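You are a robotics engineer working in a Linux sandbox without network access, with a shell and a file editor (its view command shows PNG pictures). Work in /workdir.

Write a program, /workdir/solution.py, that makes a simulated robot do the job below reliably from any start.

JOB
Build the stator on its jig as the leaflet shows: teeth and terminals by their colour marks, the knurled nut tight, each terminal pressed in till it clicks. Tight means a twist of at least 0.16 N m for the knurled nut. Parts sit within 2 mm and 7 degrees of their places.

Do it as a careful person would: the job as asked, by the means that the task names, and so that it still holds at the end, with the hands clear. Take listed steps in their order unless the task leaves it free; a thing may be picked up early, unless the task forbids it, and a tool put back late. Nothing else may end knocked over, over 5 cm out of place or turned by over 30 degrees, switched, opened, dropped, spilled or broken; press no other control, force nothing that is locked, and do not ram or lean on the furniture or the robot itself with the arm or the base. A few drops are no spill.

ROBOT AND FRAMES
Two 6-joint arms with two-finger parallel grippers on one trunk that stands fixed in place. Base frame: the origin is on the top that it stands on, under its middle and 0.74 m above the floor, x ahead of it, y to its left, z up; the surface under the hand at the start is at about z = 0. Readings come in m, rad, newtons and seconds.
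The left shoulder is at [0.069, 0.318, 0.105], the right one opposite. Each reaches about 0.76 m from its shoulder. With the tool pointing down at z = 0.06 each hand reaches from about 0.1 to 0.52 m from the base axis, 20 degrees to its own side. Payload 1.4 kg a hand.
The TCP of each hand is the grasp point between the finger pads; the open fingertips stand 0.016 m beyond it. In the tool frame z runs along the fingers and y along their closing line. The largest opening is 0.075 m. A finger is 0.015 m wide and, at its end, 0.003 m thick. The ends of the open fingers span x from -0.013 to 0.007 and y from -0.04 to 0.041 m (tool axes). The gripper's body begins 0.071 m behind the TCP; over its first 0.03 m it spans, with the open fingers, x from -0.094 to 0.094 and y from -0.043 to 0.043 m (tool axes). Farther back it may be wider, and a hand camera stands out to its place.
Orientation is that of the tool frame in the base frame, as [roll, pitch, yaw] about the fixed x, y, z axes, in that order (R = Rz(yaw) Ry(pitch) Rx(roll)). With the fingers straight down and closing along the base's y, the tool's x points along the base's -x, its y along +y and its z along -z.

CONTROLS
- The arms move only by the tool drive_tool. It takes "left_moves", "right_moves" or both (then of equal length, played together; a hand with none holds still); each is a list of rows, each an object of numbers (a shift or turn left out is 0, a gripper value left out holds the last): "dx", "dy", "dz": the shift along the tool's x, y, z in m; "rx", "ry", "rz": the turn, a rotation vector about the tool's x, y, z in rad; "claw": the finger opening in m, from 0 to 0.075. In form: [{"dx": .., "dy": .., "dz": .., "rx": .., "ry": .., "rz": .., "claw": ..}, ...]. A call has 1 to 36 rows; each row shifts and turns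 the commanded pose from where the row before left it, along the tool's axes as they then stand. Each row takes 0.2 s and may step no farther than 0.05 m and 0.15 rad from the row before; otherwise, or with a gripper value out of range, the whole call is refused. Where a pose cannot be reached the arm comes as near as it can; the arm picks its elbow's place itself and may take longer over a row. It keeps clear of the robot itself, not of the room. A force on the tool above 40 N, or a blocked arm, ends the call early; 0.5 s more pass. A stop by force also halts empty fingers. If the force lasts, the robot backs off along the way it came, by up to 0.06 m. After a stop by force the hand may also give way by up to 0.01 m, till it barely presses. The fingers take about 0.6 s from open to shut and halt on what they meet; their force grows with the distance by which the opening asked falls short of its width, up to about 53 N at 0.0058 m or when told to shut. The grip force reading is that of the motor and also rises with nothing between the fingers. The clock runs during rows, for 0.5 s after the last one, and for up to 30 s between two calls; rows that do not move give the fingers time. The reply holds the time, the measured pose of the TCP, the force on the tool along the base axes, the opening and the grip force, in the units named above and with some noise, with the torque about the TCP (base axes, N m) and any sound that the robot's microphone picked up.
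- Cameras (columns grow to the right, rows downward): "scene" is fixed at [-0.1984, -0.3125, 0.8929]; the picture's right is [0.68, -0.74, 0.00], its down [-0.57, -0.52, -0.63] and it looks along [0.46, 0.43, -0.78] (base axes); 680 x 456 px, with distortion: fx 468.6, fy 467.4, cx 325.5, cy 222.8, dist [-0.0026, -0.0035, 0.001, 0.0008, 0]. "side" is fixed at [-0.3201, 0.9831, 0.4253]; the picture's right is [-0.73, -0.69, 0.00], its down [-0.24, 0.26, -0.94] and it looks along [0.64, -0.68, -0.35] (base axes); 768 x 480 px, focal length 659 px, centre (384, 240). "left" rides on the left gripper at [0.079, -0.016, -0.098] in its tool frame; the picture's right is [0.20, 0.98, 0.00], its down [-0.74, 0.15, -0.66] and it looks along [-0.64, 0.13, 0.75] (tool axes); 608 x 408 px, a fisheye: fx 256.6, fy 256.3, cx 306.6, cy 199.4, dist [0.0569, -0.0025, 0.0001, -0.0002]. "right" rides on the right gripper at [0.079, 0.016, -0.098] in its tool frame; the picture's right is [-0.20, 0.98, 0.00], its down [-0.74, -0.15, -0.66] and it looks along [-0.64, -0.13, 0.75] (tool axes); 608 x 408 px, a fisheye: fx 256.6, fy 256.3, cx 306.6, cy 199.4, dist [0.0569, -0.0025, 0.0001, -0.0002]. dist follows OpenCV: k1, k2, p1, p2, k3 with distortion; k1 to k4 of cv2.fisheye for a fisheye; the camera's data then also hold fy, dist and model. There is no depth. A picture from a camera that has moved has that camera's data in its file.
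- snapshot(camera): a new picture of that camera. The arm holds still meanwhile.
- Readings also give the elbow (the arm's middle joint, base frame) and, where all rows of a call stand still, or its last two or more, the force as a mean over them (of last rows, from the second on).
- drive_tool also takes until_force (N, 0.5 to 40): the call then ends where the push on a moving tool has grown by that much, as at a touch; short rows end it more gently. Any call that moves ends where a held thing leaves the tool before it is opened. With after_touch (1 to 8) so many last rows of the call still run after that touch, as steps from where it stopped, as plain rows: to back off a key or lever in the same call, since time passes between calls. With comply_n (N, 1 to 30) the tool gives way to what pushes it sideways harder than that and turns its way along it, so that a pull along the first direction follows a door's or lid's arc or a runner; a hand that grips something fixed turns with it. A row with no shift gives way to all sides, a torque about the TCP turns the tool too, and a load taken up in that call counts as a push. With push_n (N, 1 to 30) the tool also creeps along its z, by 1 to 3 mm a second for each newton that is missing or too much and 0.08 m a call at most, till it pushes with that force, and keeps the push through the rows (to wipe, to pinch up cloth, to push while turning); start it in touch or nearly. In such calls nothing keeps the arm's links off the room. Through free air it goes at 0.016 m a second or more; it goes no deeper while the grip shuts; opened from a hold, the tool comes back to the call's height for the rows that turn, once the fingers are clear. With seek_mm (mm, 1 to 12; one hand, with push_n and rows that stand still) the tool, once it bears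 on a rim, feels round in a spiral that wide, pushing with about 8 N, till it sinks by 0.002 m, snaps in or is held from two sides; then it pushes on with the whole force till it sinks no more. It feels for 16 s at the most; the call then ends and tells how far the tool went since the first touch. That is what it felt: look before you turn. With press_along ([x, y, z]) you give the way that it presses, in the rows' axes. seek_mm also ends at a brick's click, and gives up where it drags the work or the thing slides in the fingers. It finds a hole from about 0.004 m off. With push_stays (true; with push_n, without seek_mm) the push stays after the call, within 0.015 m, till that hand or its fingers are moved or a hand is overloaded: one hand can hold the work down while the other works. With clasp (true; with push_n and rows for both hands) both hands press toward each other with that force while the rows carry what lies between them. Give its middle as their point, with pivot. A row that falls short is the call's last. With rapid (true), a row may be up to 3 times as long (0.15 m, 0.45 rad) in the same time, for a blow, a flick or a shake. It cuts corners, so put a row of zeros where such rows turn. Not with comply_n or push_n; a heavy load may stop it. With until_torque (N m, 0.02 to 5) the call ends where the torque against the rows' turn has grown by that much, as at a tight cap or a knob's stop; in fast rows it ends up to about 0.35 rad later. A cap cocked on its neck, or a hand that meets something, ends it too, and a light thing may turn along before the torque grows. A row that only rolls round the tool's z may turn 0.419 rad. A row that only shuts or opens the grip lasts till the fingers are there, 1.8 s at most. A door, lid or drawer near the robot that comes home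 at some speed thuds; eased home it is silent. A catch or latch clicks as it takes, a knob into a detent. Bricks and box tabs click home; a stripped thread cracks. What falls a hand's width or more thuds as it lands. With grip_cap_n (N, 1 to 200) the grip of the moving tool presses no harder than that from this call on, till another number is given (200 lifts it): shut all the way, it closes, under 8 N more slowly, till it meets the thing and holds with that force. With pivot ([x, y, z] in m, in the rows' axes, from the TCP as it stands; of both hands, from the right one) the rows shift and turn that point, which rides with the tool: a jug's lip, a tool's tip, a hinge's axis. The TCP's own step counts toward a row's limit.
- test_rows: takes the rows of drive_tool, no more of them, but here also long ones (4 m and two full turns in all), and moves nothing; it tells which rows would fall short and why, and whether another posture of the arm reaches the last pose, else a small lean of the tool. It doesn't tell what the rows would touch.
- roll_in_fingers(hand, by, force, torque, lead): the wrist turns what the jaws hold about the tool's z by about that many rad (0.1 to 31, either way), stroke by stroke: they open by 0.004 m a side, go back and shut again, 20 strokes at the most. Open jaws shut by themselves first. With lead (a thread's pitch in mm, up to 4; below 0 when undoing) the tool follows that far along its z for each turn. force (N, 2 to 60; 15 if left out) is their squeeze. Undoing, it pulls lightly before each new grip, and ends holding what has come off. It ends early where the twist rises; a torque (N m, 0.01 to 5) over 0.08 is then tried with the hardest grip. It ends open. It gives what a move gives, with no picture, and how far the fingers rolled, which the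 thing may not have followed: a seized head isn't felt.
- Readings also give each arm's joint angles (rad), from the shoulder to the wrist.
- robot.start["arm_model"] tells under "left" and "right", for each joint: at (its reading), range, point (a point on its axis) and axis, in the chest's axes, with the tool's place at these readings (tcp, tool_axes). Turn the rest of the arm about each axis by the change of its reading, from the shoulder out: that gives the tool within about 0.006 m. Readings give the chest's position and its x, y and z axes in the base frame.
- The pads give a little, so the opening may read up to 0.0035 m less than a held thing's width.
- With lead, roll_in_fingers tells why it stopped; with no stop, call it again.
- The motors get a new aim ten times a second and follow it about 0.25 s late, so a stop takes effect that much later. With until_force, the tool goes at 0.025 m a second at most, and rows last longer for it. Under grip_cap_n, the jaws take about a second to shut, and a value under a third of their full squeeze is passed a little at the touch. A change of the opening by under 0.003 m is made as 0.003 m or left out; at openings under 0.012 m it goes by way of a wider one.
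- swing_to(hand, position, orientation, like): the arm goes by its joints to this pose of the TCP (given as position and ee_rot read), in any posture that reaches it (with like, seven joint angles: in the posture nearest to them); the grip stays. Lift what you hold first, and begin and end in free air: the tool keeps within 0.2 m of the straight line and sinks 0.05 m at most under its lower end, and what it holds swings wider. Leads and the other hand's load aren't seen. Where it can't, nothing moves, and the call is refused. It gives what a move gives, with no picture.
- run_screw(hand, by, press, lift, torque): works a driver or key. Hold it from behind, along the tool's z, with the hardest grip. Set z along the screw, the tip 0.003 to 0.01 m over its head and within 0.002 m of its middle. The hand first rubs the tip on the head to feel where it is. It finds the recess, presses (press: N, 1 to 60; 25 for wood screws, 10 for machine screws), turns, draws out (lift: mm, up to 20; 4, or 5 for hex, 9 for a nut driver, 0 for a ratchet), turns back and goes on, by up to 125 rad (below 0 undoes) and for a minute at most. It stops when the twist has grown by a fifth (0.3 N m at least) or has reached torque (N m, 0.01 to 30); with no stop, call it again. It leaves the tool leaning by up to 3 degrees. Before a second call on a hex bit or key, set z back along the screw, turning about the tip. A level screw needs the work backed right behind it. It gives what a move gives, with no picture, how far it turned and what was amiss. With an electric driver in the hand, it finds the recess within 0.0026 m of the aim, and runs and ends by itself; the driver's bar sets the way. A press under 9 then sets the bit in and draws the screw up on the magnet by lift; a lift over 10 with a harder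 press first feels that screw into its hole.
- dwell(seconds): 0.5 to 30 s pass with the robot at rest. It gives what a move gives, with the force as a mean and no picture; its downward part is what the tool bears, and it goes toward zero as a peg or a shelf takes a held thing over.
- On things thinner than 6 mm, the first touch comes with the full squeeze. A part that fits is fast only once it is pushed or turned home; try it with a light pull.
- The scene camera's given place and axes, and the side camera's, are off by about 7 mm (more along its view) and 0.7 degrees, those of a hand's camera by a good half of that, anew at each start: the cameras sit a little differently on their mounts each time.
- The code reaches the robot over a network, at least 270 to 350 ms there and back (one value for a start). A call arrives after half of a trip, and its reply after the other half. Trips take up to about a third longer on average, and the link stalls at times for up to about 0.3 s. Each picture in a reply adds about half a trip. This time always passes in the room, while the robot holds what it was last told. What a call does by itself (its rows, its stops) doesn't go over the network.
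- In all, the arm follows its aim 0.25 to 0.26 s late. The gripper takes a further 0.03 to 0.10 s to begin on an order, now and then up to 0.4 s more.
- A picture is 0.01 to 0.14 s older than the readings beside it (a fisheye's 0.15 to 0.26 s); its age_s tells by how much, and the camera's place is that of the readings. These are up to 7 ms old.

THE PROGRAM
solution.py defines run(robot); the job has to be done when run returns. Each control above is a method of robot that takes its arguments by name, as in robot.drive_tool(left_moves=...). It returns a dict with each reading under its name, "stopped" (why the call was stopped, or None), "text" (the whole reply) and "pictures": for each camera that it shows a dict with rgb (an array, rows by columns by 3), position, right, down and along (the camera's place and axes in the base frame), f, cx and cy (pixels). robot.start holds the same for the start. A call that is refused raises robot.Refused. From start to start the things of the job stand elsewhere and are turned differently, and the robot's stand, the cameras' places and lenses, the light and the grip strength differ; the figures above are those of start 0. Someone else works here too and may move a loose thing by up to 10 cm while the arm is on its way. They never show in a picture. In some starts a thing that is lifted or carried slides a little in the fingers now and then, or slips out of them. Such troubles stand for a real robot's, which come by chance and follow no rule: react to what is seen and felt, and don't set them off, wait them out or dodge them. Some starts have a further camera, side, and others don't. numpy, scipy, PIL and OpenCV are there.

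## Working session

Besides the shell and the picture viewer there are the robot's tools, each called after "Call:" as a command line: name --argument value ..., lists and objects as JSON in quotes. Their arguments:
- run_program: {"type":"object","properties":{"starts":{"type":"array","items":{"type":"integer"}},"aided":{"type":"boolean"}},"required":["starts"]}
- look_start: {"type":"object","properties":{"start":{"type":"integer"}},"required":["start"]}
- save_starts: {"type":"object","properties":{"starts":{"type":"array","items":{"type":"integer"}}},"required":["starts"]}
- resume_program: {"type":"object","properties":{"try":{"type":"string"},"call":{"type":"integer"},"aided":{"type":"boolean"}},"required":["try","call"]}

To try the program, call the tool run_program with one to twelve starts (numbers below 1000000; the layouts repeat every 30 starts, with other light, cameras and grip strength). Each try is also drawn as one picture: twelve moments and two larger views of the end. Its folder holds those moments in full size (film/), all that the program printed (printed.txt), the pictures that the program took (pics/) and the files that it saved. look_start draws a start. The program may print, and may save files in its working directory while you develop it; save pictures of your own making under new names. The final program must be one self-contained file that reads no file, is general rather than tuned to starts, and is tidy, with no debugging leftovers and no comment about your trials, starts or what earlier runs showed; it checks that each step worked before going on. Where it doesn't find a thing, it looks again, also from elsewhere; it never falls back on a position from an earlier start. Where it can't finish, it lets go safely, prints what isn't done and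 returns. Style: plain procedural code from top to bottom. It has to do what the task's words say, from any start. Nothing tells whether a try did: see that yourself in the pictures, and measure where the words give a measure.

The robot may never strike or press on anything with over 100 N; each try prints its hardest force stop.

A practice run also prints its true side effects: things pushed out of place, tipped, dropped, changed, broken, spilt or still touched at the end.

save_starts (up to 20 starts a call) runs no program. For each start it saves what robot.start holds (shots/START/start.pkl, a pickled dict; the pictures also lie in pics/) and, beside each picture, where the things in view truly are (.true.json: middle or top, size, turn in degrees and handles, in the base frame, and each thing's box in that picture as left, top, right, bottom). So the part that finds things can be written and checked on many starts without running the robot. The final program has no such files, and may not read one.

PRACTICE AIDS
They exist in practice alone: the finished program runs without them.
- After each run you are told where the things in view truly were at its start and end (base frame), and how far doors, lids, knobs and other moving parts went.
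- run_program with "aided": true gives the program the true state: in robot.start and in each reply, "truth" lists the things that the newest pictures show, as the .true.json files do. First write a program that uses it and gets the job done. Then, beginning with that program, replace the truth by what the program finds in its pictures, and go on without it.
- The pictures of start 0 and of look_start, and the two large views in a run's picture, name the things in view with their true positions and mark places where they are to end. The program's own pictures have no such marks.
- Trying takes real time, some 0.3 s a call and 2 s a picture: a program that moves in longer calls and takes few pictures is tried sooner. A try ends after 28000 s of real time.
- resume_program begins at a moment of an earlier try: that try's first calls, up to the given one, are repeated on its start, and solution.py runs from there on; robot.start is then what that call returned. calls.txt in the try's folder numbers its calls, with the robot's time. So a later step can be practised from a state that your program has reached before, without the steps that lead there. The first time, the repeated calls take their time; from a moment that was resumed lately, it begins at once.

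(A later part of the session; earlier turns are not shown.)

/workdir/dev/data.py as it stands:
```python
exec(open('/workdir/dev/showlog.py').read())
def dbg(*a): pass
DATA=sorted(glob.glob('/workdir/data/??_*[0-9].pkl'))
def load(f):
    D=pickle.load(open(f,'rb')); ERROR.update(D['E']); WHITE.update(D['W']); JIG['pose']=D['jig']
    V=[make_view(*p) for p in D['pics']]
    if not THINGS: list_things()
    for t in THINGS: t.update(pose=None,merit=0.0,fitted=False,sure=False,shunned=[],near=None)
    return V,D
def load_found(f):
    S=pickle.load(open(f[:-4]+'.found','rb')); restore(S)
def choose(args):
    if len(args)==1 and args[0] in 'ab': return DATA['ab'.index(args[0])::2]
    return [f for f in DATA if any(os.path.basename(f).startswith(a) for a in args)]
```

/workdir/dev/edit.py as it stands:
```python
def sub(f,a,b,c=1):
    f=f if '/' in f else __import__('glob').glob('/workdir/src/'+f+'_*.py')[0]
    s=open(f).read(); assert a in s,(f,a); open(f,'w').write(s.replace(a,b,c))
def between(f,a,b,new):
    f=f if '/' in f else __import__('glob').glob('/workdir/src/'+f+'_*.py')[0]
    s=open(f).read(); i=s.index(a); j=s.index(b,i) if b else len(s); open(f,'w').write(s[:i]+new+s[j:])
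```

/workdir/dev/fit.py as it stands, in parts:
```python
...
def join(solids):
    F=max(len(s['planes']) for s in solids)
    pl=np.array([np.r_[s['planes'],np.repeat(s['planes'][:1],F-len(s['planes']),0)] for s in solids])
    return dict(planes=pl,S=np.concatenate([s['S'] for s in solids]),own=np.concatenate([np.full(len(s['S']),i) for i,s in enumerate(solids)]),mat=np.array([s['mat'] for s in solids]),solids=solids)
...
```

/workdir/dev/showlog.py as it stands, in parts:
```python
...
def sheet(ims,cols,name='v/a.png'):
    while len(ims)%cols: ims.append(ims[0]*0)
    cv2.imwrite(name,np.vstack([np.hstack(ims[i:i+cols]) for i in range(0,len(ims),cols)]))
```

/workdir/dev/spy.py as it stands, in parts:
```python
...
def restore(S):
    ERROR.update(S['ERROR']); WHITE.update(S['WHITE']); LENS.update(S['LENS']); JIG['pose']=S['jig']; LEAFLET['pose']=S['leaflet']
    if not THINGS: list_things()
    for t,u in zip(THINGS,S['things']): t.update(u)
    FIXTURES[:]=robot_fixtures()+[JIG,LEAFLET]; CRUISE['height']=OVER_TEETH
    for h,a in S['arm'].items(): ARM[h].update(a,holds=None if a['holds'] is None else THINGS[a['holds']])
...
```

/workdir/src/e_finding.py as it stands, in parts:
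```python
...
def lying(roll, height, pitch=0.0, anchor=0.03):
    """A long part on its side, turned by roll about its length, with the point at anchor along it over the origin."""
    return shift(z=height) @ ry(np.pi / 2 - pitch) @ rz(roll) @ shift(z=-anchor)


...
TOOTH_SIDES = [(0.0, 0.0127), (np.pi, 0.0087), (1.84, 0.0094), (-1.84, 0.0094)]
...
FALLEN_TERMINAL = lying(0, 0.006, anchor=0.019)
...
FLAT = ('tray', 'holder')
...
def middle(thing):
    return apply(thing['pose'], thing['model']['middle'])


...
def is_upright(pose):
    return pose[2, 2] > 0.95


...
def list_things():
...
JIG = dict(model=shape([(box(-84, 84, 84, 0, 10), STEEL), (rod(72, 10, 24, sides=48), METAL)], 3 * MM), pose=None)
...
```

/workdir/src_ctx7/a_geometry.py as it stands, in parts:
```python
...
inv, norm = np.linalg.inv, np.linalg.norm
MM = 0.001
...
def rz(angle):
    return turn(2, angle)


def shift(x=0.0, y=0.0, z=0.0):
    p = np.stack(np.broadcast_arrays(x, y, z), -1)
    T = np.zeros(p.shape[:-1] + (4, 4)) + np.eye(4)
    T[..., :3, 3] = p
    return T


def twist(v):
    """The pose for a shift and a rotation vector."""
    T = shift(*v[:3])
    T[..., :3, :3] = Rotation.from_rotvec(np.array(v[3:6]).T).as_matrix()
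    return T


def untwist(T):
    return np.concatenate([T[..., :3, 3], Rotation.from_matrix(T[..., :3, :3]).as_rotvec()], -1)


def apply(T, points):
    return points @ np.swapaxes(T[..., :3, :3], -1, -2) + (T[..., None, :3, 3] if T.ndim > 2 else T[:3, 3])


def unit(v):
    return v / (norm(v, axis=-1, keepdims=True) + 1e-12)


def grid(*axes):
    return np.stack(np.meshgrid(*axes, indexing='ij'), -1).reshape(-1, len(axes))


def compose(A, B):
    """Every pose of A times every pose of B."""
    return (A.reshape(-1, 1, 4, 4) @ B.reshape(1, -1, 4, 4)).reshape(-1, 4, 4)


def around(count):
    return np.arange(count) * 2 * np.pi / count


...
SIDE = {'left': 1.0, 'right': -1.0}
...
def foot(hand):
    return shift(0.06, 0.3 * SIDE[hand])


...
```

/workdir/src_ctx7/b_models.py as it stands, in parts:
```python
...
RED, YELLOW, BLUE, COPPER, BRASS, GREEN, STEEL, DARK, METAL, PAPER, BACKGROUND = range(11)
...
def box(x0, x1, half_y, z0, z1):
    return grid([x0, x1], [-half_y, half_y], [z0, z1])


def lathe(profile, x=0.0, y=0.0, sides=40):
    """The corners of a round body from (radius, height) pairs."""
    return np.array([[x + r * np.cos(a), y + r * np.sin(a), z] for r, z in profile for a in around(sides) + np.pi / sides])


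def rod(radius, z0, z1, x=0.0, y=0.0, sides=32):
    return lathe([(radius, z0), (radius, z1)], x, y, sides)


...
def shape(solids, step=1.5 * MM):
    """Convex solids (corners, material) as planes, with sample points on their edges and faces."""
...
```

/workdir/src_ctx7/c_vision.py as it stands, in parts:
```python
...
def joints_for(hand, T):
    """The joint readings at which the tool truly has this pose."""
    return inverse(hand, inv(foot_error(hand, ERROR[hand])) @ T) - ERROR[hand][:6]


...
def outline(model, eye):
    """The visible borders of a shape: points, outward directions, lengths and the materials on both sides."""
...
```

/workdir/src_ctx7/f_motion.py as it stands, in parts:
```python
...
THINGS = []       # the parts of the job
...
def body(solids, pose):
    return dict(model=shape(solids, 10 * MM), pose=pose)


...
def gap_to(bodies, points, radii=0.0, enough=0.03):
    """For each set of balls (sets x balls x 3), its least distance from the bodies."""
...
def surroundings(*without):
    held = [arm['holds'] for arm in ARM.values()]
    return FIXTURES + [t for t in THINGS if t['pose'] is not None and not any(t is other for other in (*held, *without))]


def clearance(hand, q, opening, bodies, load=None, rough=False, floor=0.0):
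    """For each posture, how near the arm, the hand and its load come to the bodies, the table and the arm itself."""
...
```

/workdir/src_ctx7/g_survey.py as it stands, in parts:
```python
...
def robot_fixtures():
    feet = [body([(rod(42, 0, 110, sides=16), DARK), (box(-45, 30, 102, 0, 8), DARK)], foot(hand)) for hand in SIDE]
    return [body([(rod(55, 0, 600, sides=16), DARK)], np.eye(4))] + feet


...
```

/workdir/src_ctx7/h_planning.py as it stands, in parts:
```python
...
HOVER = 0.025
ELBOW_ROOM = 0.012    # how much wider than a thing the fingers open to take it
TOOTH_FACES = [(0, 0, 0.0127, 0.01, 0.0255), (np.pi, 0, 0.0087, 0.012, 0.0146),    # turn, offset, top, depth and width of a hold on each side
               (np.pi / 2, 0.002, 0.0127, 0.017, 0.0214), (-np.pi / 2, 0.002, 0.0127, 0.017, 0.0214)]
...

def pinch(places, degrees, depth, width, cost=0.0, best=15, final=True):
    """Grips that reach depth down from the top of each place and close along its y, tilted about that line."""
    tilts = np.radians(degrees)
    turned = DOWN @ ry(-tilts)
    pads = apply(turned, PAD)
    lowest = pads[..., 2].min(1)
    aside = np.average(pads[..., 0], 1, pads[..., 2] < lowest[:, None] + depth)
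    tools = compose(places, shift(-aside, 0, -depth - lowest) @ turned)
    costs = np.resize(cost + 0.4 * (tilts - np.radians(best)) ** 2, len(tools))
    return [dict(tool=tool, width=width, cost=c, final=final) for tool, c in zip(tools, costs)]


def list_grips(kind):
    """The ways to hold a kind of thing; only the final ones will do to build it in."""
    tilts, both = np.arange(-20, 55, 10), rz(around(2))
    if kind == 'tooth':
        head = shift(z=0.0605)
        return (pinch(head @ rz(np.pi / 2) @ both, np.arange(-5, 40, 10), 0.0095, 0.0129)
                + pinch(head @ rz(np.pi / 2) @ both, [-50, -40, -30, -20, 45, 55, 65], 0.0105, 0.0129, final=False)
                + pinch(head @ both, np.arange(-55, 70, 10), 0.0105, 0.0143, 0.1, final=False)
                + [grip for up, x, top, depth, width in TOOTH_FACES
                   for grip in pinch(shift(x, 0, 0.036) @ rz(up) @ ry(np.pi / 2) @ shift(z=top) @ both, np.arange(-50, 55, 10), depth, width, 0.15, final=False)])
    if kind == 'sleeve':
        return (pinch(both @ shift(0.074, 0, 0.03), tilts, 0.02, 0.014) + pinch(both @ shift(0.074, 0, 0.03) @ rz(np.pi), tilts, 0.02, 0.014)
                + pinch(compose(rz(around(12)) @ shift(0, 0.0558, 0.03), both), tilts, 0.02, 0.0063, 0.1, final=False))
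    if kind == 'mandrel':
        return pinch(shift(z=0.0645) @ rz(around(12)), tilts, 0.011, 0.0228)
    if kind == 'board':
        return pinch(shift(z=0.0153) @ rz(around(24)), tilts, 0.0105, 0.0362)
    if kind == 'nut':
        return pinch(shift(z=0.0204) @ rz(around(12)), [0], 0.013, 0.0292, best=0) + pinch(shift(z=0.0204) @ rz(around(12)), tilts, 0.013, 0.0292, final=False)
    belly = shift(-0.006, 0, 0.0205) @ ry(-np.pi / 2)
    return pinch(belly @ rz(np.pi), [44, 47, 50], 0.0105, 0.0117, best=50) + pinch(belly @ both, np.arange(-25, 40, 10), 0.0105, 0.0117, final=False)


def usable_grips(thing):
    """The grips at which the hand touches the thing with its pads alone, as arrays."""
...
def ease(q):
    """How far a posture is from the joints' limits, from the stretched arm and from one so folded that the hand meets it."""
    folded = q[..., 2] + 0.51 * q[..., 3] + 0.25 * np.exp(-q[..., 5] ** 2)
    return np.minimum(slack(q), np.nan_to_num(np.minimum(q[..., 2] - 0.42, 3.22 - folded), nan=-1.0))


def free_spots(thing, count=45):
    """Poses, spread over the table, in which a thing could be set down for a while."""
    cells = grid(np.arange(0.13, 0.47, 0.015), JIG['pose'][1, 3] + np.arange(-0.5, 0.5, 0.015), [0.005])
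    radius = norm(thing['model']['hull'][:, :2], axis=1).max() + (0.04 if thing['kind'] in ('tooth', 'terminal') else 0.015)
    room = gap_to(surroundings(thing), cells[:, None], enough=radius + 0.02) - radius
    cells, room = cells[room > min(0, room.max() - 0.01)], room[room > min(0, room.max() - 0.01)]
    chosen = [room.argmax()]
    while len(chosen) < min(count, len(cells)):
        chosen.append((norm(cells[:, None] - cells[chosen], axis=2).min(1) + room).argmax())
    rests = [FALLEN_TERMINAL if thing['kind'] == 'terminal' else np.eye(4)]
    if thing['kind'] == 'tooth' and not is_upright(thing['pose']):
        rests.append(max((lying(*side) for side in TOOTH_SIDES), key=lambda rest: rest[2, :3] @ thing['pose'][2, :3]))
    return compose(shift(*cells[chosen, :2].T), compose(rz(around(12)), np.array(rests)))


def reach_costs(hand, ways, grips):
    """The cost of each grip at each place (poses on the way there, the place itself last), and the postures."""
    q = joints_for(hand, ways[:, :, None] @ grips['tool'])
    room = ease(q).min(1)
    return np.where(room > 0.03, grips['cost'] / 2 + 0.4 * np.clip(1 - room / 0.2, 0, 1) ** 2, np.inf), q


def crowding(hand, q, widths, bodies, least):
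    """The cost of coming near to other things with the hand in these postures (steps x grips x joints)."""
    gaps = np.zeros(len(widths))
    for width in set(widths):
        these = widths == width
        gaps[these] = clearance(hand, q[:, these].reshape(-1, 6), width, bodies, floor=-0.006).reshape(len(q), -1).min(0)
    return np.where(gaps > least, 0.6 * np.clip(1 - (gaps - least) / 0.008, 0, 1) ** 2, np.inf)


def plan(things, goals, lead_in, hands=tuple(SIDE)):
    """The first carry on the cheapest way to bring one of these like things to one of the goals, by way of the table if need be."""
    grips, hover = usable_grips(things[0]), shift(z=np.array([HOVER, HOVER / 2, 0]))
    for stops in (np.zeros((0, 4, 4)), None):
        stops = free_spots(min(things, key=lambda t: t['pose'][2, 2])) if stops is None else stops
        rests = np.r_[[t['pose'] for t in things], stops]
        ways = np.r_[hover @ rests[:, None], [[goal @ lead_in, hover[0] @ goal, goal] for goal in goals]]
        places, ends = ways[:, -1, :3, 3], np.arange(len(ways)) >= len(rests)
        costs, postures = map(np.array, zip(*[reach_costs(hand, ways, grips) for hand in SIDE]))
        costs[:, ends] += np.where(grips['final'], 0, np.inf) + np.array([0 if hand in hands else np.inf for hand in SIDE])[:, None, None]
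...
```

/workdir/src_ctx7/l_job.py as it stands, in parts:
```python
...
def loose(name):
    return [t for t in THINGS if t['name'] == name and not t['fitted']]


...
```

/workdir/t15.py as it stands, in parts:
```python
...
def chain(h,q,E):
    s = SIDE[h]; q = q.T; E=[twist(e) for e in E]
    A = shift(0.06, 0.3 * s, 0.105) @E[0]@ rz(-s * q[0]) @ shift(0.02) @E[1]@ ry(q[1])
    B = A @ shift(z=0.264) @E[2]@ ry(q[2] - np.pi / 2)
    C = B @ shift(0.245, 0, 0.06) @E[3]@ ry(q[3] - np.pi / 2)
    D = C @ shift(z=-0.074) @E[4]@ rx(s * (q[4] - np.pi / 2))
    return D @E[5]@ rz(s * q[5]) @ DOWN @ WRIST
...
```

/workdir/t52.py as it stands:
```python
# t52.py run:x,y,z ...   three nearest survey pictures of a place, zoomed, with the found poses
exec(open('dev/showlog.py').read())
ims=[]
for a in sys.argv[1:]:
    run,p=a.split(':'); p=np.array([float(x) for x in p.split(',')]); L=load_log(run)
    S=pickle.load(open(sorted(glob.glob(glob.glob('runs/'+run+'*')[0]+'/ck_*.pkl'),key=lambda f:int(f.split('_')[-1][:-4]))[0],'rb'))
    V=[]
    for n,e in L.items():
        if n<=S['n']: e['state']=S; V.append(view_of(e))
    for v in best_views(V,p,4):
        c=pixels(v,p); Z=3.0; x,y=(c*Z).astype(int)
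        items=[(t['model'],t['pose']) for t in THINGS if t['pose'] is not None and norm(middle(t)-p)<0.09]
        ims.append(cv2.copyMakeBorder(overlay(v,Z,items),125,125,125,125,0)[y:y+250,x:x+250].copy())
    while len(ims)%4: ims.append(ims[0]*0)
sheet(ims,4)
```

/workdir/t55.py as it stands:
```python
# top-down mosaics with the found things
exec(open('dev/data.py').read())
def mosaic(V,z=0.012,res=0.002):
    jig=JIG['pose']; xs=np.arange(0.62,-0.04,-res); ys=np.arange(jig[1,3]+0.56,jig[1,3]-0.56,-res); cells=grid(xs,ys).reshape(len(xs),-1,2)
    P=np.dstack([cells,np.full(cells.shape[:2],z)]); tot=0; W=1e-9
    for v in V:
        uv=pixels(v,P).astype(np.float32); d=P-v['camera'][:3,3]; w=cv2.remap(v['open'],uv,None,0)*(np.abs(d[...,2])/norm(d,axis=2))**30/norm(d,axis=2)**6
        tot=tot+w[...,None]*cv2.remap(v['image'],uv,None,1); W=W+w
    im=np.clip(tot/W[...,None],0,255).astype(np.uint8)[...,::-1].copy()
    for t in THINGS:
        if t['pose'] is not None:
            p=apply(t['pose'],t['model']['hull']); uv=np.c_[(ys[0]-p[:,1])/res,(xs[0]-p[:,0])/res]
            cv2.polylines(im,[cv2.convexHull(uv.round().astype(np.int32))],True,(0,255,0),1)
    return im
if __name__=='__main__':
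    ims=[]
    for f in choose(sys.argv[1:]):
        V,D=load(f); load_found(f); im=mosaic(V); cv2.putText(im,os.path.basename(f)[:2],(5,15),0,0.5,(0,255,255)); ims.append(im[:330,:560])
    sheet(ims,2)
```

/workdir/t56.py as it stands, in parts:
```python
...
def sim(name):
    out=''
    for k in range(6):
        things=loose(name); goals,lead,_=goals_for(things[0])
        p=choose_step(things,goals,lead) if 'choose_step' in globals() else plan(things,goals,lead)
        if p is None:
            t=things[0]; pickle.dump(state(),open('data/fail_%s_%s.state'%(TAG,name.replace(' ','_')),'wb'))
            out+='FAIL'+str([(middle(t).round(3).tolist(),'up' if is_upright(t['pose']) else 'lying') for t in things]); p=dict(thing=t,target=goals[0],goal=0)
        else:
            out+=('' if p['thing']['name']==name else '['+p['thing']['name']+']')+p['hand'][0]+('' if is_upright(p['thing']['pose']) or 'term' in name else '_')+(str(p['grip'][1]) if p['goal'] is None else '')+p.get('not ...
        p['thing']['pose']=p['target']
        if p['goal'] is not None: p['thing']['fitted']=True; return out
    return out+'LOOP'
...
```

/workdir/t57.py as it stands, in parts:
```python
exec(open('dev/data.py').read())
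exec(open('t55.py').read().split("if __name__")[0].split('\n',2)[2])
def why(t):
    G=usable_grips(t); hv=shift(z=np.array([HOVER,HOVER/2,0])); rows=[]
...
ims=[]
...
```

```bash
cd /workdir; export OMP_NUM_THREADS=1 OPENBLAS_NUM_THREADS=1; cat > t58.py <<'E'
exec(open('dev/data.py').read())
def pin(js):
    d=json.load(open(js)); T=shift(*d['position']); T[:3,:3]=np.array([d['right'],d['down'],d['along']]).T
    return T,d
ims=[]
for n,cam in ((20,'side'),(20,'scene')):
    f=f'shots/{n}/pics/000_{cam}'
    if not os.path.exists(f+'.png'): f=f'start0/pics/000_{cam}'
    im=cv2.imread(f+'.png'); T,d=pin(f+'.json'); Z=2.5
    im=cv2.resize(im,None,fx=Z,fy=Z,interpolation=cv2.INTER_CUBIC)
    def px(P):
        X=apply(inv(T),P); return (X[:,:2]/X[:,2:]*d['f']+[d['cx'],d['cy']]+0.5)*Z
    for b in robot_fixtures():
        P=outline(shape([(c/MM,DARK) for c in b['model']['corners']],3*MM),(inv(b['pose'])@T)[:3,3])[0]
        for p in px(apply(b['pose'],P)).astype(int): cv2.circle(im,tuple(p),1,(0,255,0),-1)
    for p in ([0,0,0.08],[0.06,0.3,0.08] if cam=='side' else [0.06,-0.3,0.08]):
        x,y=px(np.array([p]))[0].astype(int); ims.append(cv2.copyMakeBorder(im,230,230,230,230,0)[y:y+460,x:x+460])
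sheet(ims,2)
E
python3 t58.py
```

```text
(no output)
```

View /workdir/v/a.png

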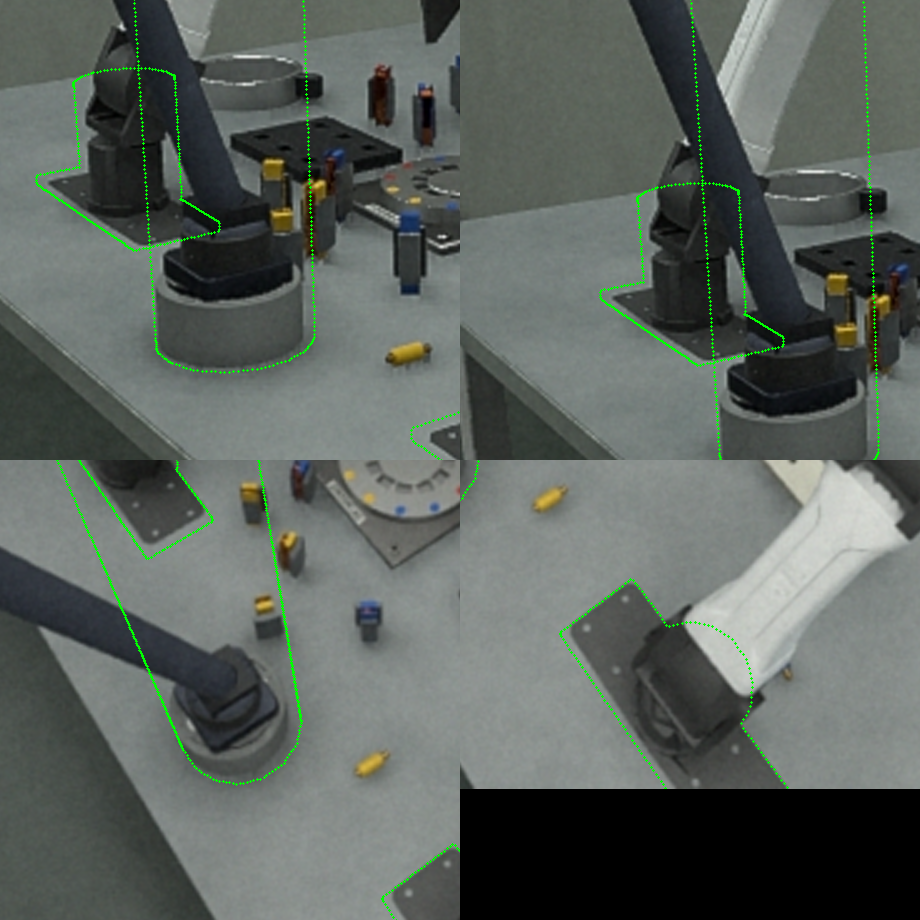

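```bash
cd /workdir; export OMP_NUM_THREADS=1 OPENBLAS_NUM_THREADS=1; cat > /tmp/ed.py <<'E'
exec(open('/workdir/dev/edit.py').read())
between('g',"def robot_fixtures","def survey",'''def robot_fixtures():
    """The trunk, whose pole leans back, and the arms' feet."""
    trunk = [rod(51, 0, 46, sides=16), box(-36, 36, 36, 46, 64), rod(33, 64, 100, sides=16), np.r_[rod(22, 90, 100, sides=12), rod(22, 440, 450, -150, sides=12)]]
    stand = [box(-42, 28, 101, 0, 4), rod(33, 0, 60, sides=16), lathe([(33, 55), (44, 80), (44, 130)], sides=16)]
    return [body([(corners, DARK) for corners in solids], pose) for solids, pose in ((trunk, np.eye(4)), (stand, foot('left')), (stand, foot('right')))]


''')
E
python3 /tmp/ed.py; python3 t58.py
```

```text
(no output)
```

View /workdir/v/a.png

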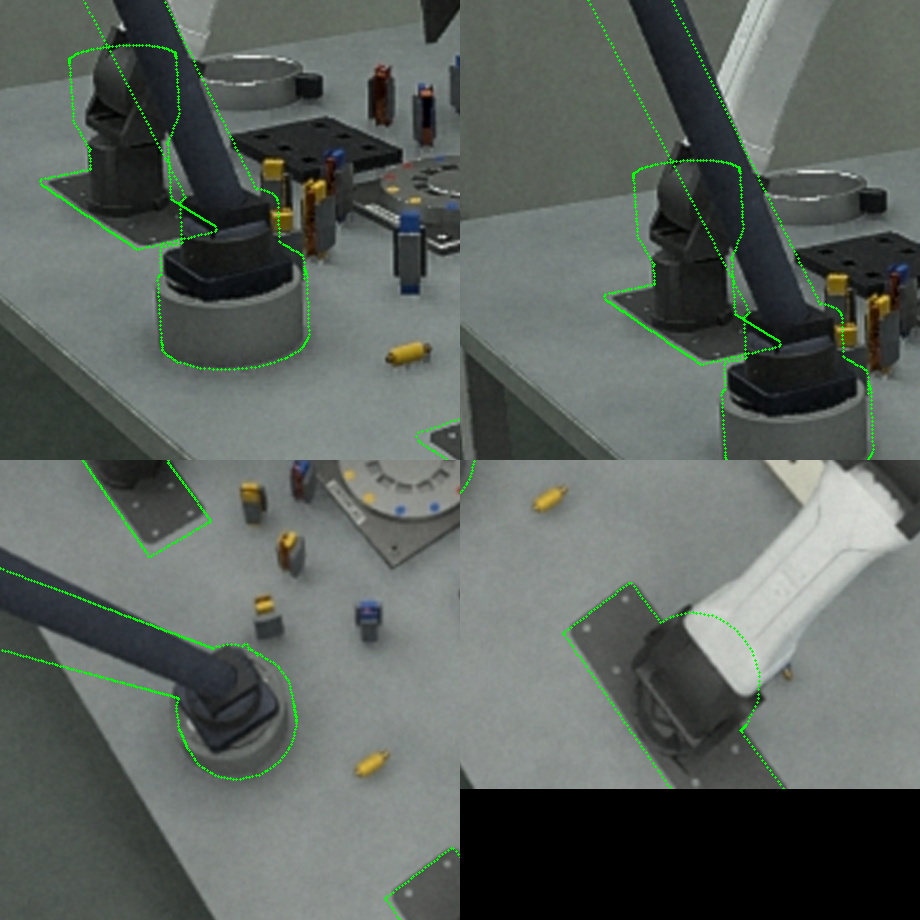

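```bash
cd /workdir; export OMP_NUM_THREADS=1 OPENBLAS_NUM_THREADS=1; sed -i 's/rod(22, 440, 450, -150, sides=12)/rod(22, 440, 450, -120, sides=12)/' src/g_survey.py; cat > t59.py <<'E'
exec(open('dev/data.py').read())
def why(t,room=ELBOW_ROOM):
    G=usable_grips(t); hv=shift(z=np.array([HOVER,HOVER/2,0])); out=[]
    for lim in (0,10,20,35):
        rows=[]
        for yaw in {0,lim,-lim,lim//2,-lim//2}:
          for roll in {0,min(lim,20),-min(lim,20),min(lim,20)//2,-min(lim,20)//2}:
            T=t['pose']@G['tool']; c=shift(*apply(T,np.array([[0,0,0.011]]))[:,0].T)
            ax=unit(np.cross(T[:,:3,1],[0,0,1]))
            T=c@rz(np.radians(yaw))@twist(np.r_[np.zeros((3,len(T))),ax.T*np.radians(roll)])@inv(c)@T
            for h in SIDE:
                q=joints_for(h,hv[:,None]@T); ok=ease(q).min(0)>0.03
                for g in np.nonzero(ok)[0]:
                    gap=clearance(h,q[:,g],G['width'][g]+room,surroundings(t),floor=-0.006).min()
                    rows.append((min(gap,ease(q[:,g]).min()/10),f"{h[0]}{g} y{yaw} r{roll} e{ease(q[:,g]).min():.2f} g{gap*1e3:.1f} tilt{np.degrees(np.arccos(-T[g,2,2])):.0f}"))
        rows.sort(reverse=True); out.append(f'{lim}: {sum(r[0]>0.0015 for r in rows)} '+'; '.join(r for _,r in rows[:2]))
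        if sum(r[0]>0.004 for r in rows)>3: break
    return '\n     '.join(out)
for f in sorted(glob.glob('data/fail_*.state')):
    restore(pickle.load(open(f,'rb'))); tag=f.split('_')[1]; t=loose(' '.join(f[:-6].split('_')[2:]))[0]
    if t['kind']=='terminal' and is_upright(t['pose']): continue
    print(tag,t['name'],middle(t).round(3),'\n    ',why(t))
E
python3 t59.py
```

```text
01 blue terminal [ 0.152 -0.261  0.007] 
     0: 0 l9 y0 r0 e0.58 g-0.7 tilt35
     10: 41 l9 y0 r-5 e0.53 g7.0 tilt35; l9 y-10 r-5 e0.42 g7.0 tilt35
01 blue tooth [0.111 0.359 0.031] 
     0: 0 r63 y0 r0 e1.00 g-32.7 tilt70; r48 y0 r0 e0.37 g-34.3 tilt55
     10: 7 l78 y-10 r10 e0.05 g6.9 tilt51; l78 y-5 r10 e0.04 g6.9 tilt51
     20: 40 l79 y-10 r20 e0.08 g17.2 tilt44; l79 y0 r20 e0.07 g20.8 tilt44
06 red terminal [ 0.374 -0.529  0.005] 
     0: 5 r6 y0 r0 e0.44 g6.2 tilt5; r7 y0 r0 e0.62 g6.1 tilt15
08 blue terminal [ 0.144 -0.298  0.007] 
     0: 0 
     10: 0 r3 y10 r10 e0.05 g-11.9 tilt27; r3 y5 r10 e0.04 g-14.5 tilt27
     20: 4 r4 y20 r20 e0.08 g3.5 tilt25; r5 y20 r20 e0.05 g3.4 tilt21
     35: 9 r3 y35 r10 e0.05 g3.6 tilt27; r3 y35 r20 e0.10 g3.5 tilt32
09 blue terminal [ 0.045 -0.071  0.009] 
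     0: 4 l12 y0 r0 e0.31 g7.9 tilt5; r9 y0 r0 e0.14 g5.1 tilt35
10 red tooth [0.341 0.122 0.016] 
     0: 0 r68 y0 r0 e1.16 g-2.4 tilt46; l58 y0 r0 e0.50 g-2.6 tilt24
     10: 0 l52 y-10 r10 e0.56 g0.5 tilt38; l53 y-10 r10 e0.63 g0.5 tilt28
     20: 0 r68 y-20 r-20 e1.07 g1.2 tilt50; l68 y-20 r-20 e0.34 g1.2 tilt50
     35: 10 r67 y-35 r-20 e0.69 g2.2 tilt41; l67 y-35 r-20 e0.61 g2.2 tilt41
15 red tooth [ 0.421 -0.193  0.009] 
     0: 0 r123 y0 r0 e0.54 g0.9 tilt25; r124 y0 r0 e0.74 g-0.2 tilt33
     10: 43 r123 y-10 r10 e0.64 g8.9 tilt21; r123 y10 r10 e0.77 g8.1 tilt21
16 red tooth [0.141 0.299 0.031] 
     0: 0 r23 y0 r0 e1.17 g-5.0 tilt65; r21 y0 r0 e0.57 g-6.7 tilt45
     10: 14 r22 y5 r10 e0.96 g7.1 tilt56; r23 y10 r10 e1.18 g5.3 tilt65
20 blue terminal [ 0.129 -0.322  0.006] 
     0: 0 l2 y0 r0 e0.71 g-22.1 tilt50; l0 y0 r0 e0.46 g-22.3 tilt44
     10: 0 l2 y-10 r-10 e0.41 g1.0 tilt51; l2 y-5 r-10 e0.52 g-0.4 tilt51
     20: 13 l2 y-10 r-20 e0.12 g2.7 tilt53; l2 y10 r-20 e0.70 g2.7 tilt53
     35: 14 l2 y0 r-20 e0.50 g2.7 tilt53; l1 y0 r-20 e0.33 g2.6 tilt50
26 yellow tooth [0.387 0.321 0.012] 
     0: 0 l125 y0 r0 e0.65 g-3.0 tilt43; l121 y0 r0 e0.23 g-3.5 tilt14
     10: 0 l125 y10 r10 e0.54 g1.2 tilt41; l125 y5 r10 e0.57 g0.5 tilt41
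     20: 4 l126 y20 r10 e0.45 g4.0 tilt51; l125 y20 r20 e0.47 g2.1 tilt42
     35: 12 l16 y-35 r20 e0.31 g6.2 tilt24; l125 y35 r10 e0.45 g4.6 tilt41
28 blue tooth [ 0.368 -0.121  0.013] 
     0: 0 r119 y0 r0 e0.03 g-1.9 tilt21; r109 y0 r0 e0.27 g-2.3 tilt17
     10: 0 r108 y5 r5 e0.25 g-0.7 tilt27; r16 y-10 r10 e0.22 g-0.7 tilt23
     20: 3 l125 y-20 r20 e1.16 g2.2 tilt43; r125 y-20 r20 e0.27 g2.2 tilt43
     35: 26 l125 y-35 r20 e1.17 g4.1 tilt43; r108 y-35 r-20 e0.50 g3.8 tilt24
```

```bash
cd /workdir; grep -hE "rivals|PLAN|MISHAP|inspect.*tooth|shut" runs/032_start6/debug.txt | grep -A40 -m1 "tooth.* 47 " | cut -c1-230 | head -44
```

```text
[135] PLAN right red tooth [ 0.076 -0.046  0.031] up 47 None [ 0.385 -0.289  0.   ]
[137] rivals [0.52 0.18] [0.82 0.75]
[137] inspect red tooth 0.522 0.82 (-1.5 2.0 1.6 | -0.0 0.1 -0.6)
[142] rivals [0.39 0.13] [0.92 0.66]
[142] inspect red tooth 0.394 0.917 (1.0 0.1 0.1 | -0.0 0.1 0.8)
[143] shut 0.014 54.0
[155] rivals [0.07 0.09] [0.19 0.17]
[155] inspect red tooth 0.094 0.171 (-2.8 2.1 10.7 | -0.0 0.1 171.6)
[155] MISHAP the red tooth isn't where it was seen
[164] PLAN right red tooth [ 0.37 -0.26  0.01] lying 58 None [ 0.37  -0.619  0.   ]
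[166] rivals [0.18 0.31 0.22 0.13 0.16 0.27 0.19 0.14 0.15] [0.67 0.85 0.67 0.53 0.7  0.8  0.72 0.55 0.21]
[166] inspect red tooth 0.315 0.85 (5.0 -2.8 1.7 | -1.0 -1.3 168.9)
[166] MISHAP the red tooth lies otherwise than it seemed
[167] PLAN right red tooth [ 0.367 -0.26   0.011] lying 78 None [ 0.13  -0.724  0.   ]
[169] rivals [0.32 0.33 0.23 0.11 0.16 0.29 0.23 0.13 0.14] [0.89 0.89 0.67 0.44 0.76 0.85 0.78 0.63 0.19]
[169] inspect red tooth 0.327 0.895 (1.0 -1.5 -0.6 | -0.7 -0.1 -1.0)
[173] rivals [0.27 0.27 0.23 0.09 0.08 0.24 0.22 0.08 0.09] [0.78 0.78 0.6  0.38 0.83 0.69 0.92 0.83 0.21]
[173] inspect red tooth 0.223 0.923 (-0.3 0.3 58.1 | 4.9 175.0 1.3)
[174] shut 0.02 54.2
[176] MISHAP the fingers missed the red tooth
[177] PLAN right red tooth [ 0.369 -0.262  0.012] lying 62 None [ 0.37  -0.619  0.   ]
[179] rivals [0.34 0.41 0.34 0.24 0.2  0.52 0.55 0.14 0.24 0.38 0.37 0.23 0.13 0.52 0.47 0.19 0.26] [0.64 0.64 0.59 0.4  0.08 0.67 0.64 0.03 0.48 0.63 0.62 0.45 0.12 0.66 0.64 0.04 0.45]
[179] inspect red tooth 0.549 0.642 (6.4 1.4 57.5 | -179.0 5.2 9.1)
[179] MISHAP the red tooth lies otherwise than it seemed
[180] PLAN right red tooth [ 0.366 -0.261  0.015] lying 58 None [ 0.37  -0.619  0.   ]
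[182] rivals [0.21 0.38 0.22 0.09 0.11 0.32 0.17 0.13 0.11] [0.68 0.91 0.68 0.42 0.53 0.85 0.8  0.66 0.29]
[182] inspect red tooth 0.385 0.914 (-2.0 2.6 -0.4 | 1.0 -0.9 179.7)
[182] MISHAP the red tooth lies otherwise than it seemed
[183] PLAN left red tooth [ 0.368 -0.26   0.01 ] lying 78 None [0.4   0.026 0.   ]
[186] rivals [0.42 0.42 0.37 0.18 0.14 0.32 0.27 0.12 0.15] [0.87 0.87 0.79 0.56 0.57 0.84 0.77 0.35 0.28]
[186] inspect red tooth 0.419 0.872 (-1.2 2.2 1.4 | 0.5 -0.3 0.0)
[193] rivals [0.4  0.38 0.33 0.15 0.12 0.28 0.32 0.11 0.11] [0.84 0.84 0.52 0.84 0.61 0.78 0.73 0.47 0.34]
[193] inspect red tooth 0.397 0.842 (-1.2 -1.7 1.0 | -0.3 0.5 -0.8)
[194] shut 0.016 54.1
[195] MISHAP the red tooth has slipped out of the fingers
[206] PLAN right red tooth [ 0.37  -0.263  0.01 ] lying 58 None [ 0.37  -0.619  0.   ]
[208] rivals [0.15 0.28 0.17 0.14 0.14 0.25 0.17 0.15 0.11 0.27 0.21 0.13 0.14 0.23 0.17 0.14 0.12] [0.65 0.89 0.74 0.54 0.73 0.83 0.78 0.59 0.2  0.83 0.7  0.58 0.68 0.84 0.78 0.63 0.29]
[208] inspect red tooth 0.282 0.885 (4.2 -2.8 0.4 | -0.5 -1.5 167.4)
[208] MISHAP the red tooth lies otherwise than it seemed
[209] PLAN right red tooth [ 0.367 -0.264  0.01 ] lying 75 None [ 0.385 -0.319  0.013]
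[211] rivals [0.45 0.45 0.24 0.1  0.19 0.39 0.3  0.19 0.17] [0.92 0.92 0.97 0.4  0.61 0.88 0.84 0.55 0.37]
```

```bash
cd /workdir; export OMP_NUM_THREADS=1 OPENBLAS_NUM_THREADS=1; cat > /tmp/ed.py <<'E'
exec(open('/workdir/dev/edit.py').read())
sub('h',"(np.pi, 0, 0.0087, 0.012, 0.0146),","(np.pi, 0, 0.0087, 0.0195, 0.0255),")
sub('h',"[-50, -40, -30, -20, 45, 55, 65], 0.0105, 0.0129","[-50, -40, -30, -20, 45, 55, 65], 0.0095, 0.0129")
sub('h',"np.arange(-55, 70, 10), 0.0105, 0.0143","np.arange(-55, 70, 10), 0.009, 0.0143")
sub('h',"np.arange(-25, 40, 10), 0.0105, 0.0117, final=False)","np.arange(-35, 50, 10), 0.0105, 0.0117, final=False)")
sub('h',"\n\ndef pinch(",'''
# a small thing in a tight corner is taken askew, by up to 30 degrees, and turns flat to the pads as they shut
SKEWS = shift(z=0.011) @ twist(np.array([[0, 0, 0, angle * np.cos(a), 0, angle * np.sin(a)] for angle in np.radians([0, 10, 20, 30])
                                         for a in around(12 if angle else 1)]).T) @ shift(z=-0.011)


def pinch(''')
between('h',"def free_spots",None,'''def free_spots(thing, count=45):
    """Poses, spread over the table, in which a thing could be set down for a while."""
    cells = grid(np.arange(0.13, 0.47, 0.015), JIG['pose'][1, 3] + np.arange(-0.5, 0.5, 0.015), [0.005])
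    cells = cells[np.min([norm(cells - base['pose'][:3, 3], axis=1) for base in robot_fixtures()], axis=0) > 0.19]
    radius = norm(thing['model']['hull'][:, :2], axis=1).max() + (0.04 if thing['kind'] == 'tooth' else 0.015)
    room = gap_to(surroundings(thing), cells[:, None], enough=radius + 0.02) - radius
    fair = room > min(0, np.sort(room)[-3 * count])
    cells, room = cells[fair], room[fair]
    chosen = [room.argmax()]
    while len(chosen) < min(count, len(cells)):
        chosen.append((norm(cells[:, None] - cells[chosen], axis=2).min(1) + room).argmax())
    rests = [FALLEN_TERMINAL if thing['kind'] == 'terminal' else np.eye(4)]
    if thing['kind'] == 'tooth' and not is_upright(thing['pose']):
        rests.append(max((lying(*side) for side in TOOTH_SIDES), key=lambda rest: rest[2, :3] @ thing['pose'][2, :3]))
    return compose(shift(*cells[chosen, :2].T), compose(rz(around(12)), np.array(rests)))


def reach_costs(hand, tools):
    """The cost of reaching tool poses (places x steps on the way there x grips), and the postures."""
    q = joints_for(hand, tools)
    room, distance = ease(q).min(1), norm(tools[:, -1, :, :2, 3] - foot(hand)[:2, 3], axis=-1)
    return np.where(room > 0.03, 0.4 * np.clip(1 - room / 0.2, 0, 1) ** 2 + 0.5 * np.abs(distance - 0.27), np.inf), q


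def crowding(hand, q, openings, bodies, least=1.5 * MM):
    """The cost of coming near to the bodies with the hand in these postures (steps x grips x joints)."""
    gaps = np.zeros(len(openings))
    for opening in set(openings):
        these = openings == opening
        gaps[these] = clearance(hand, q[:, these].reshape(-1, 6), opening, bodies, floor=-0.006).reshape(len(q), -1).min(0)
    return np.where(gaps > least, 0.6 * np.clip(1 - (gaps - least) / 0.008, 0, 1) ** 2, np.inf)


def movable(things):
    return [t for t in things if t.get('kind') not in (None, *FLAT) and not t['fitted']]


def ways_to_take(thing):
    """The poses that a thing may be thought to have, each with a skew of the hand."""
    if thing['kind'] == 'terminal' and is_upright(thing['pose']):
        return [dict(thing=thing, pose=pose, skew=SKEWS[0]) for pose in thing['pose'] @ rz(around(24))]
    return [dict(thing=thing, pose=thing['pose'], skew=skew) for skew in SKEWS[:None if thing['kind'] in ('tooth', 'terminal') else 1]]


def cheapest_chain(costs, ends, starts):
    """Carries (hand, from, to, grip) from one of the first places to an end, and their cost; costs are by hand, place and grip."""
    to_go = np.where(ends, 0.0, np.inf)
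    for _ in range(4):
        onward = (costs + to_go[:, None])[:, starts:]
        total = 1 + costs + onward.min(1, keepdims=True)
        to_go = np.where(ends, 0.0, total.min((0, 2)))
    node, steps = to_go[:starts].argmin(), []
    while np.isfinite(to_go[node]) and not ends[node] and len(steps) < 5:
        h, g = np.unravel_index(total[:, node].argmin(), total[:, node].shape)
        steps.append((h, node, starts + onward[h, :, g].argmin(), g))
        node = steps[-1][2]
    return steps, to_go[:starts].min()


def first_carry(things, stops, goals, lead_in, building):
    """The first carry on the cheapest way to bring one of these like things to one of the goals, by way of the stops if need be.
    For building, the way may be blocked by loose things, which the carry then names."""
    grips, hover, starts = usable_grips(things[0]), shift(z=np.array([HOVER, HOVER / 2, 0])), [way for t in things for way in ways_to_take(t)]
    ways = np.r_[hover @ np.r_[[start['pose'] for start in starts], stops][:, None], [[goal @ lead_in, hover[0] @ goal, goal] for goal in goals]]
    skews = np.r_[[start['skew'] for start in starts], np.tile(np.eye(4), (len(ways) - len(starts), 1, 1))]
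    askew, ends = norm(untwist(skews)[:, 3:], axis=1), np.arange(len(ways)) >= len(ways) - len(goals)
    openings = grips['width'] + np.where(ends & building, 0, ELBOW_ROOM + 0.012 * askew)[:, None]
    costs, postures = map(np.array, zip(*[reach_costs(hand, ways[:, :, None] @ grips['tool'] @ skews[:, None, None]) for hand in SIDE]))
    costs += grips['cost'] / 2 + np.where(askew > 0, 0.8 + 14 * askew ** 2, 0)[:, None]
    costs[:, (askew > 0)[:, None] & grips['final'] | (ends & building)[:, None] & ~grips['final']] = np.inf
    for node, start in enumerate(starts):
        for h, g in start['thing']['shunned']:
            costs[h, node, g] += 1.5
    checked = set()
    while (chain := cheapest_chain(costs, ends, len(starts)))[0]:
        (h, first, second, g), thing = chain[0][0], starts[chain[0][0][1]]['thing']
        others, fresh = surroundings(thing), {(h, node) for h, a, b, _ in chain[0] for node in (a, b)} - checked
        if not fresh:
            hand = list(SIDE)[h]
            gaps = [clearance(hand, postures[h, first, :, g], openings[first, g], [t], floor=-1.0).min() for t in movable(others)]
            return dict(starts[first], hand=hand, grip=(h, g), tool=grips['tool'][g], width=grips['width'][g], opening=openings[first, g],
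                        target=ways[second, -1], final=ends[second] and building, cost=chain[1],
                        blocker=movable(others)[np.argmin(gaps)] if min(gaps, default=1) <= 1.5 * MM else None)
        for h, node in fresh:
            usable = np.isfinite(costs[h, node])
            hand_at = list(SIDE)[h], postures[h, node][:, usable], openings[node, usable]
            cost = crowding(*hand_at, others + [thing] * int(askew[node] > 0), -0.5 * MM if ends[node] and building else 1.5 * MM)
            if node < len(starts) and building:
                fixed = [t for t in others if not movable([t])] + [thing] * int(askew[node] > 0)
                cost = np.minimum(cost, crowding(*hand_at, fixed) + 2.2)
            costs[h, node, usable] += cost
        checked |= fresh
    return None


def plan(things, goals, lead_in):
    """The next carry for one of these like things: to a goal, to a free spot for a new grip, or of a thing that is in the way."""
    step = first_carry(things, np.zeros((0, 4, 4)), goals, lead_in, True)
    if step is None or step['cost'] > 3.0:
        step = first_carry(things, free_spots(min(things, key=lambda t: middle(t)[2])), goals, lead_in, True)
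    if step and step['blocker']:
        spots = free_spots(step['blocker'])
        spots = spots[norm(spots[:, :3, 3] - middle(step['thing']), axis=1) > 0.13]
        return first_carry([step['blocker']], spots[:0], spots, shift(z=HOVER), False)
    return step
''')
s=open('t56.py').read()
s=s.replace("p=dict(thing=t,target=goals[0],goal=0)","p=dict(thing=t,target=goals[0],final=True)").replace("if p['goal'] is None else ''","if not p['final'] else ''").replace("if p['goal'] is not None","if p['final']")
s=s.replace("p.get('note','')","('~%d'%round(np.degrees(norm(untwist(p['skew'])[3:]))) if norm(untwist(p['skew']))>0.01 else '')")
open('t56.py','w').write(s)
E
python3 /tmp/ed.py; rm data/fail_*; (python3 t56.py a > v/a.txt 2>&1 &  python3 t56.py b > v/b.txt 2>&1; wait); sort v/a.txt v/b.txt | cut -c1-260
```

```text
00 8 l l l l14l l l l l l l l l S:l M:l B:l N:r1l B:l8l Y:l17l R:r7l
01 10 l l l r7l l l l r l l r2l l43~20l S:l M:l B:l N:r1l B:l11l Y:l15l R:r8l
02 7 l l l r r l r l r l r r21l S:l M:l B:r N:r0l B:r Y:r17r R:r17r
03 13 l r l l l l r r l l l r_106r_98r S:l M:l B:r N:r B:r8r Y:r R:r6r
04 9 r r r r r r r r r r r r_117~10r S:l M:r B:r N:r B:r Y:r R:r8r
05 7 r r r r r r r r0r r r r r46r S:l M:r B:r N:r B:r17r Y:r15r R:r8r
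06 27 r r r r r r r r_87r_79r r r r r_67r_58r S:l M:r B:r N:r B:r8r Y:r R:r8l
07 9 r r r r48r r r r r r r r r_62r S:l M:r B:r N:r B:r Y:r17r R:r8r
08 11 l r r l l l l r_117r l r l r_45r S:l M:l B:r N:r B:r5~30r Y:r7r R:r8r
09 7 l l l l l r l l l l l l S:l M:l B:l N:l B:l15l Y:l8l R:r8l
10 12 l l l [mandrel]l3l_58l l l l r20l l l l l2l S:l M:l B:l N:r10l B:r17l Y:r R:r8l
11 6 l r r r4r r r l r r r l r7l S:l M:l B:r N:r B:r Y:r6r R:r8r
12 22 l l l l99l l l l r2l l l l l_112l_117l S:l M:l B:l N:r0l B:l Y:r8l R:r2l
13 11 l r r l r l l l l r l l_67l_58l S:l M:r B:r N:r0l B:l10l Y:r8r R:r
14 16 r r r l r l r l r r l33l r_87r_79r S:l M:l B:r N:r B:r Y:r8r R:r
15 21 r r r7r r_126~10r_117r r r r r r r r r8r S:l M:r B:r N:r B:r Y:r R:r
16 7 l l r7l r21~10l l l r l_58l l l l l S:l M:l B:l N:r10l B:l Y:l8l R:r
17 7 l r r l l r r l_117l r l r l3l S:l M:FAIL[([0.155, 0.32, 0.042], 'up')] B:r N:r B:r9r Y:r R:r
18 6 l l l r7r l r l r0r l l l l7l S:l M:l B:l N:r0l B:r Y:l R:r6l
19 17 r r r r7r r r l7l FAIL[([0.343, -0.385, 0.009], 'lying')] r r r l_79l S:l M:r B:r N:r B:r Y:r9r R:r
20 16 l l l r_16r l l l l l l l l S:l M:l B:r N:r11l B:l20~20l Y:l8l R:r
21 6 l r r l r l l r l l r l3l S:l M:l B:r N:r B:r8r Y:r13r R:r
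22 7 r r l r r r l r47r r r r r S:l M:r B:r N:r B:r16r Y:r7r R:r17r
23 5 r r r r31r r r r r2r r r r r_49r S:l M:r B:r N:r B:r8r Y:r8r R:r
24 4 r r r l8l r r r r r r r r S:l M:r B:r N:r B:r8r Y:r R:r8r
25 5 l l l l31l l l l l l l l l0l S:l M:l B:r N:l B:r8l Y:l R:l
26 45 l l r r45l l l r [blue tooth]l7l_125l_117l l l l l_76l_79l S:l M:l B:l N:l106l B:r7l Y:r8l R:r
27 5 l l l r8l l l l l l l l l7l S:l M:l B:r N:l B:r2l Y:l R:r8l
28 41 l l l l l l l l l l r [board]r12r_125l_117l S:l M:l B:r N:r2l B:l Y:r R:r8r
29 9 r r r r3r r r r l_117l r r r r31r S:l M:r B:r N:r B:r8r Y:r8r R:r
```

```bash
cd /workdir; export OMP_NUM_THREADS=1 OPENBLAS_NUM_THREADS=1; python3 t57.py | cut -c1-300; python3 t52.py 009_start19:0.343,-0.385,0.01 2>&1 | tail -1; cat > t60.py <<'E'
exec(open('dev/data.py').read())
list_things(); t=THINGS[0]; L=list_grips('tooth'); G=usable_grips(t); print(len(L),len(G['cost']))
for i,(T,w,f) in enumerate(zip(G['tool'],G['width'],G['final'])): print(i,'F'*int(f),round(w*1e3,1),'z',T[:3,2].round(1),'x',T[:3,0].round(1),end=' | ') if i in (0,5,10,24,37,50,60,70,75,76,79,87,88,97,106,107,116,117,125,126) else 0
E
python3 t60.py
```

```text
17 mandrel [0.155 0.32  0.042] axis [-0. -0.  1.] x [1.   0.01 0.  ] ['r31 e0.56 footL 1.3', 'l75 e0.01 footL 0.9', 'l83 e-0.00 own 0.3', 'l27 e-0.00 own -0.5']
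19 yellow tooth [ 0.343 -0.385  0.009] axis [ 0.1   0.99 -0.  ] x [ 0.01 -0.01 -1.  ] ['r36 e0.52 tray -2.0', 'r84 e0.58 tray -3.8', 'r85 e0.53 tray -3.8', 'r87 e0.33 tray -3.9']
IndexError: list index out of range
138 130
0 F 12.9 z [-0.  -0.1 -1. ] x [-0.  -1.   0.1] | 5 F 12.9 z [ 0.   0.1 -1. ] x [0.  1.  0.1] | 10  12.9 z [-0.  -0.8 -0.6] x [-0.  -0.6  0.8] | 24  14.3 z [-0.8  0.  -0.6] x [-0.6  0.   0.8] | 37  14.3 z [ 0.8 -0.  -0.6] x [ 0.6 -0.   0.8] | 50  25.5 z [-0.6  0.   0.8] x [0.8 0.  0.6] | 60  25.5 z [-0.6 -0.  -0.8] x [ 0.8 -0.  -0.6] | 70  25.5 z [-0.6  0.   0.8] x [-0.8 -0.  -0.6] | 75  25.5 z [ 1. -0. -0.] x [ 0. -0.  1.] | 76  25.5 z [ 1.  -0.  -0.2] x [ 0.2 -0.   1. ] | 79  25.5 z [ 0.8 -0.  -0.6] x [ 0.6 -0.   0.8] | 87  25.5 z [ 1.  -0.   0.2] x [ 0.2  0.  -1. ] | 88  25.5 z [ 0.9 -0.   0.3] x [ 0.3  0.  -0.9] | 97  21.4 z [-0.  -0.9 -0.5] x [-0.  -0.5  0.9] | 106  21.4 z [-0.  -1.   0.2] x [ 0.  -0.2 -1. ] | 107  21.4 z [-0.  -0.9  0.3] x [ 0.  -0.3 -0.9] | 116  21.4 z [-0.   0.9 -0.5] x [-0.   0.5  0.9] | 117  21.4 z [-0.   0.8 -0.6] x [-0.   0.6  0.8] | 125  21.4 z [-0.   1.   0.2] x [-0.   0.2 -1. ] | 126  21.4 z [-0.   0.9  0.3] x [-0.   0.3 -0.9] | 
```

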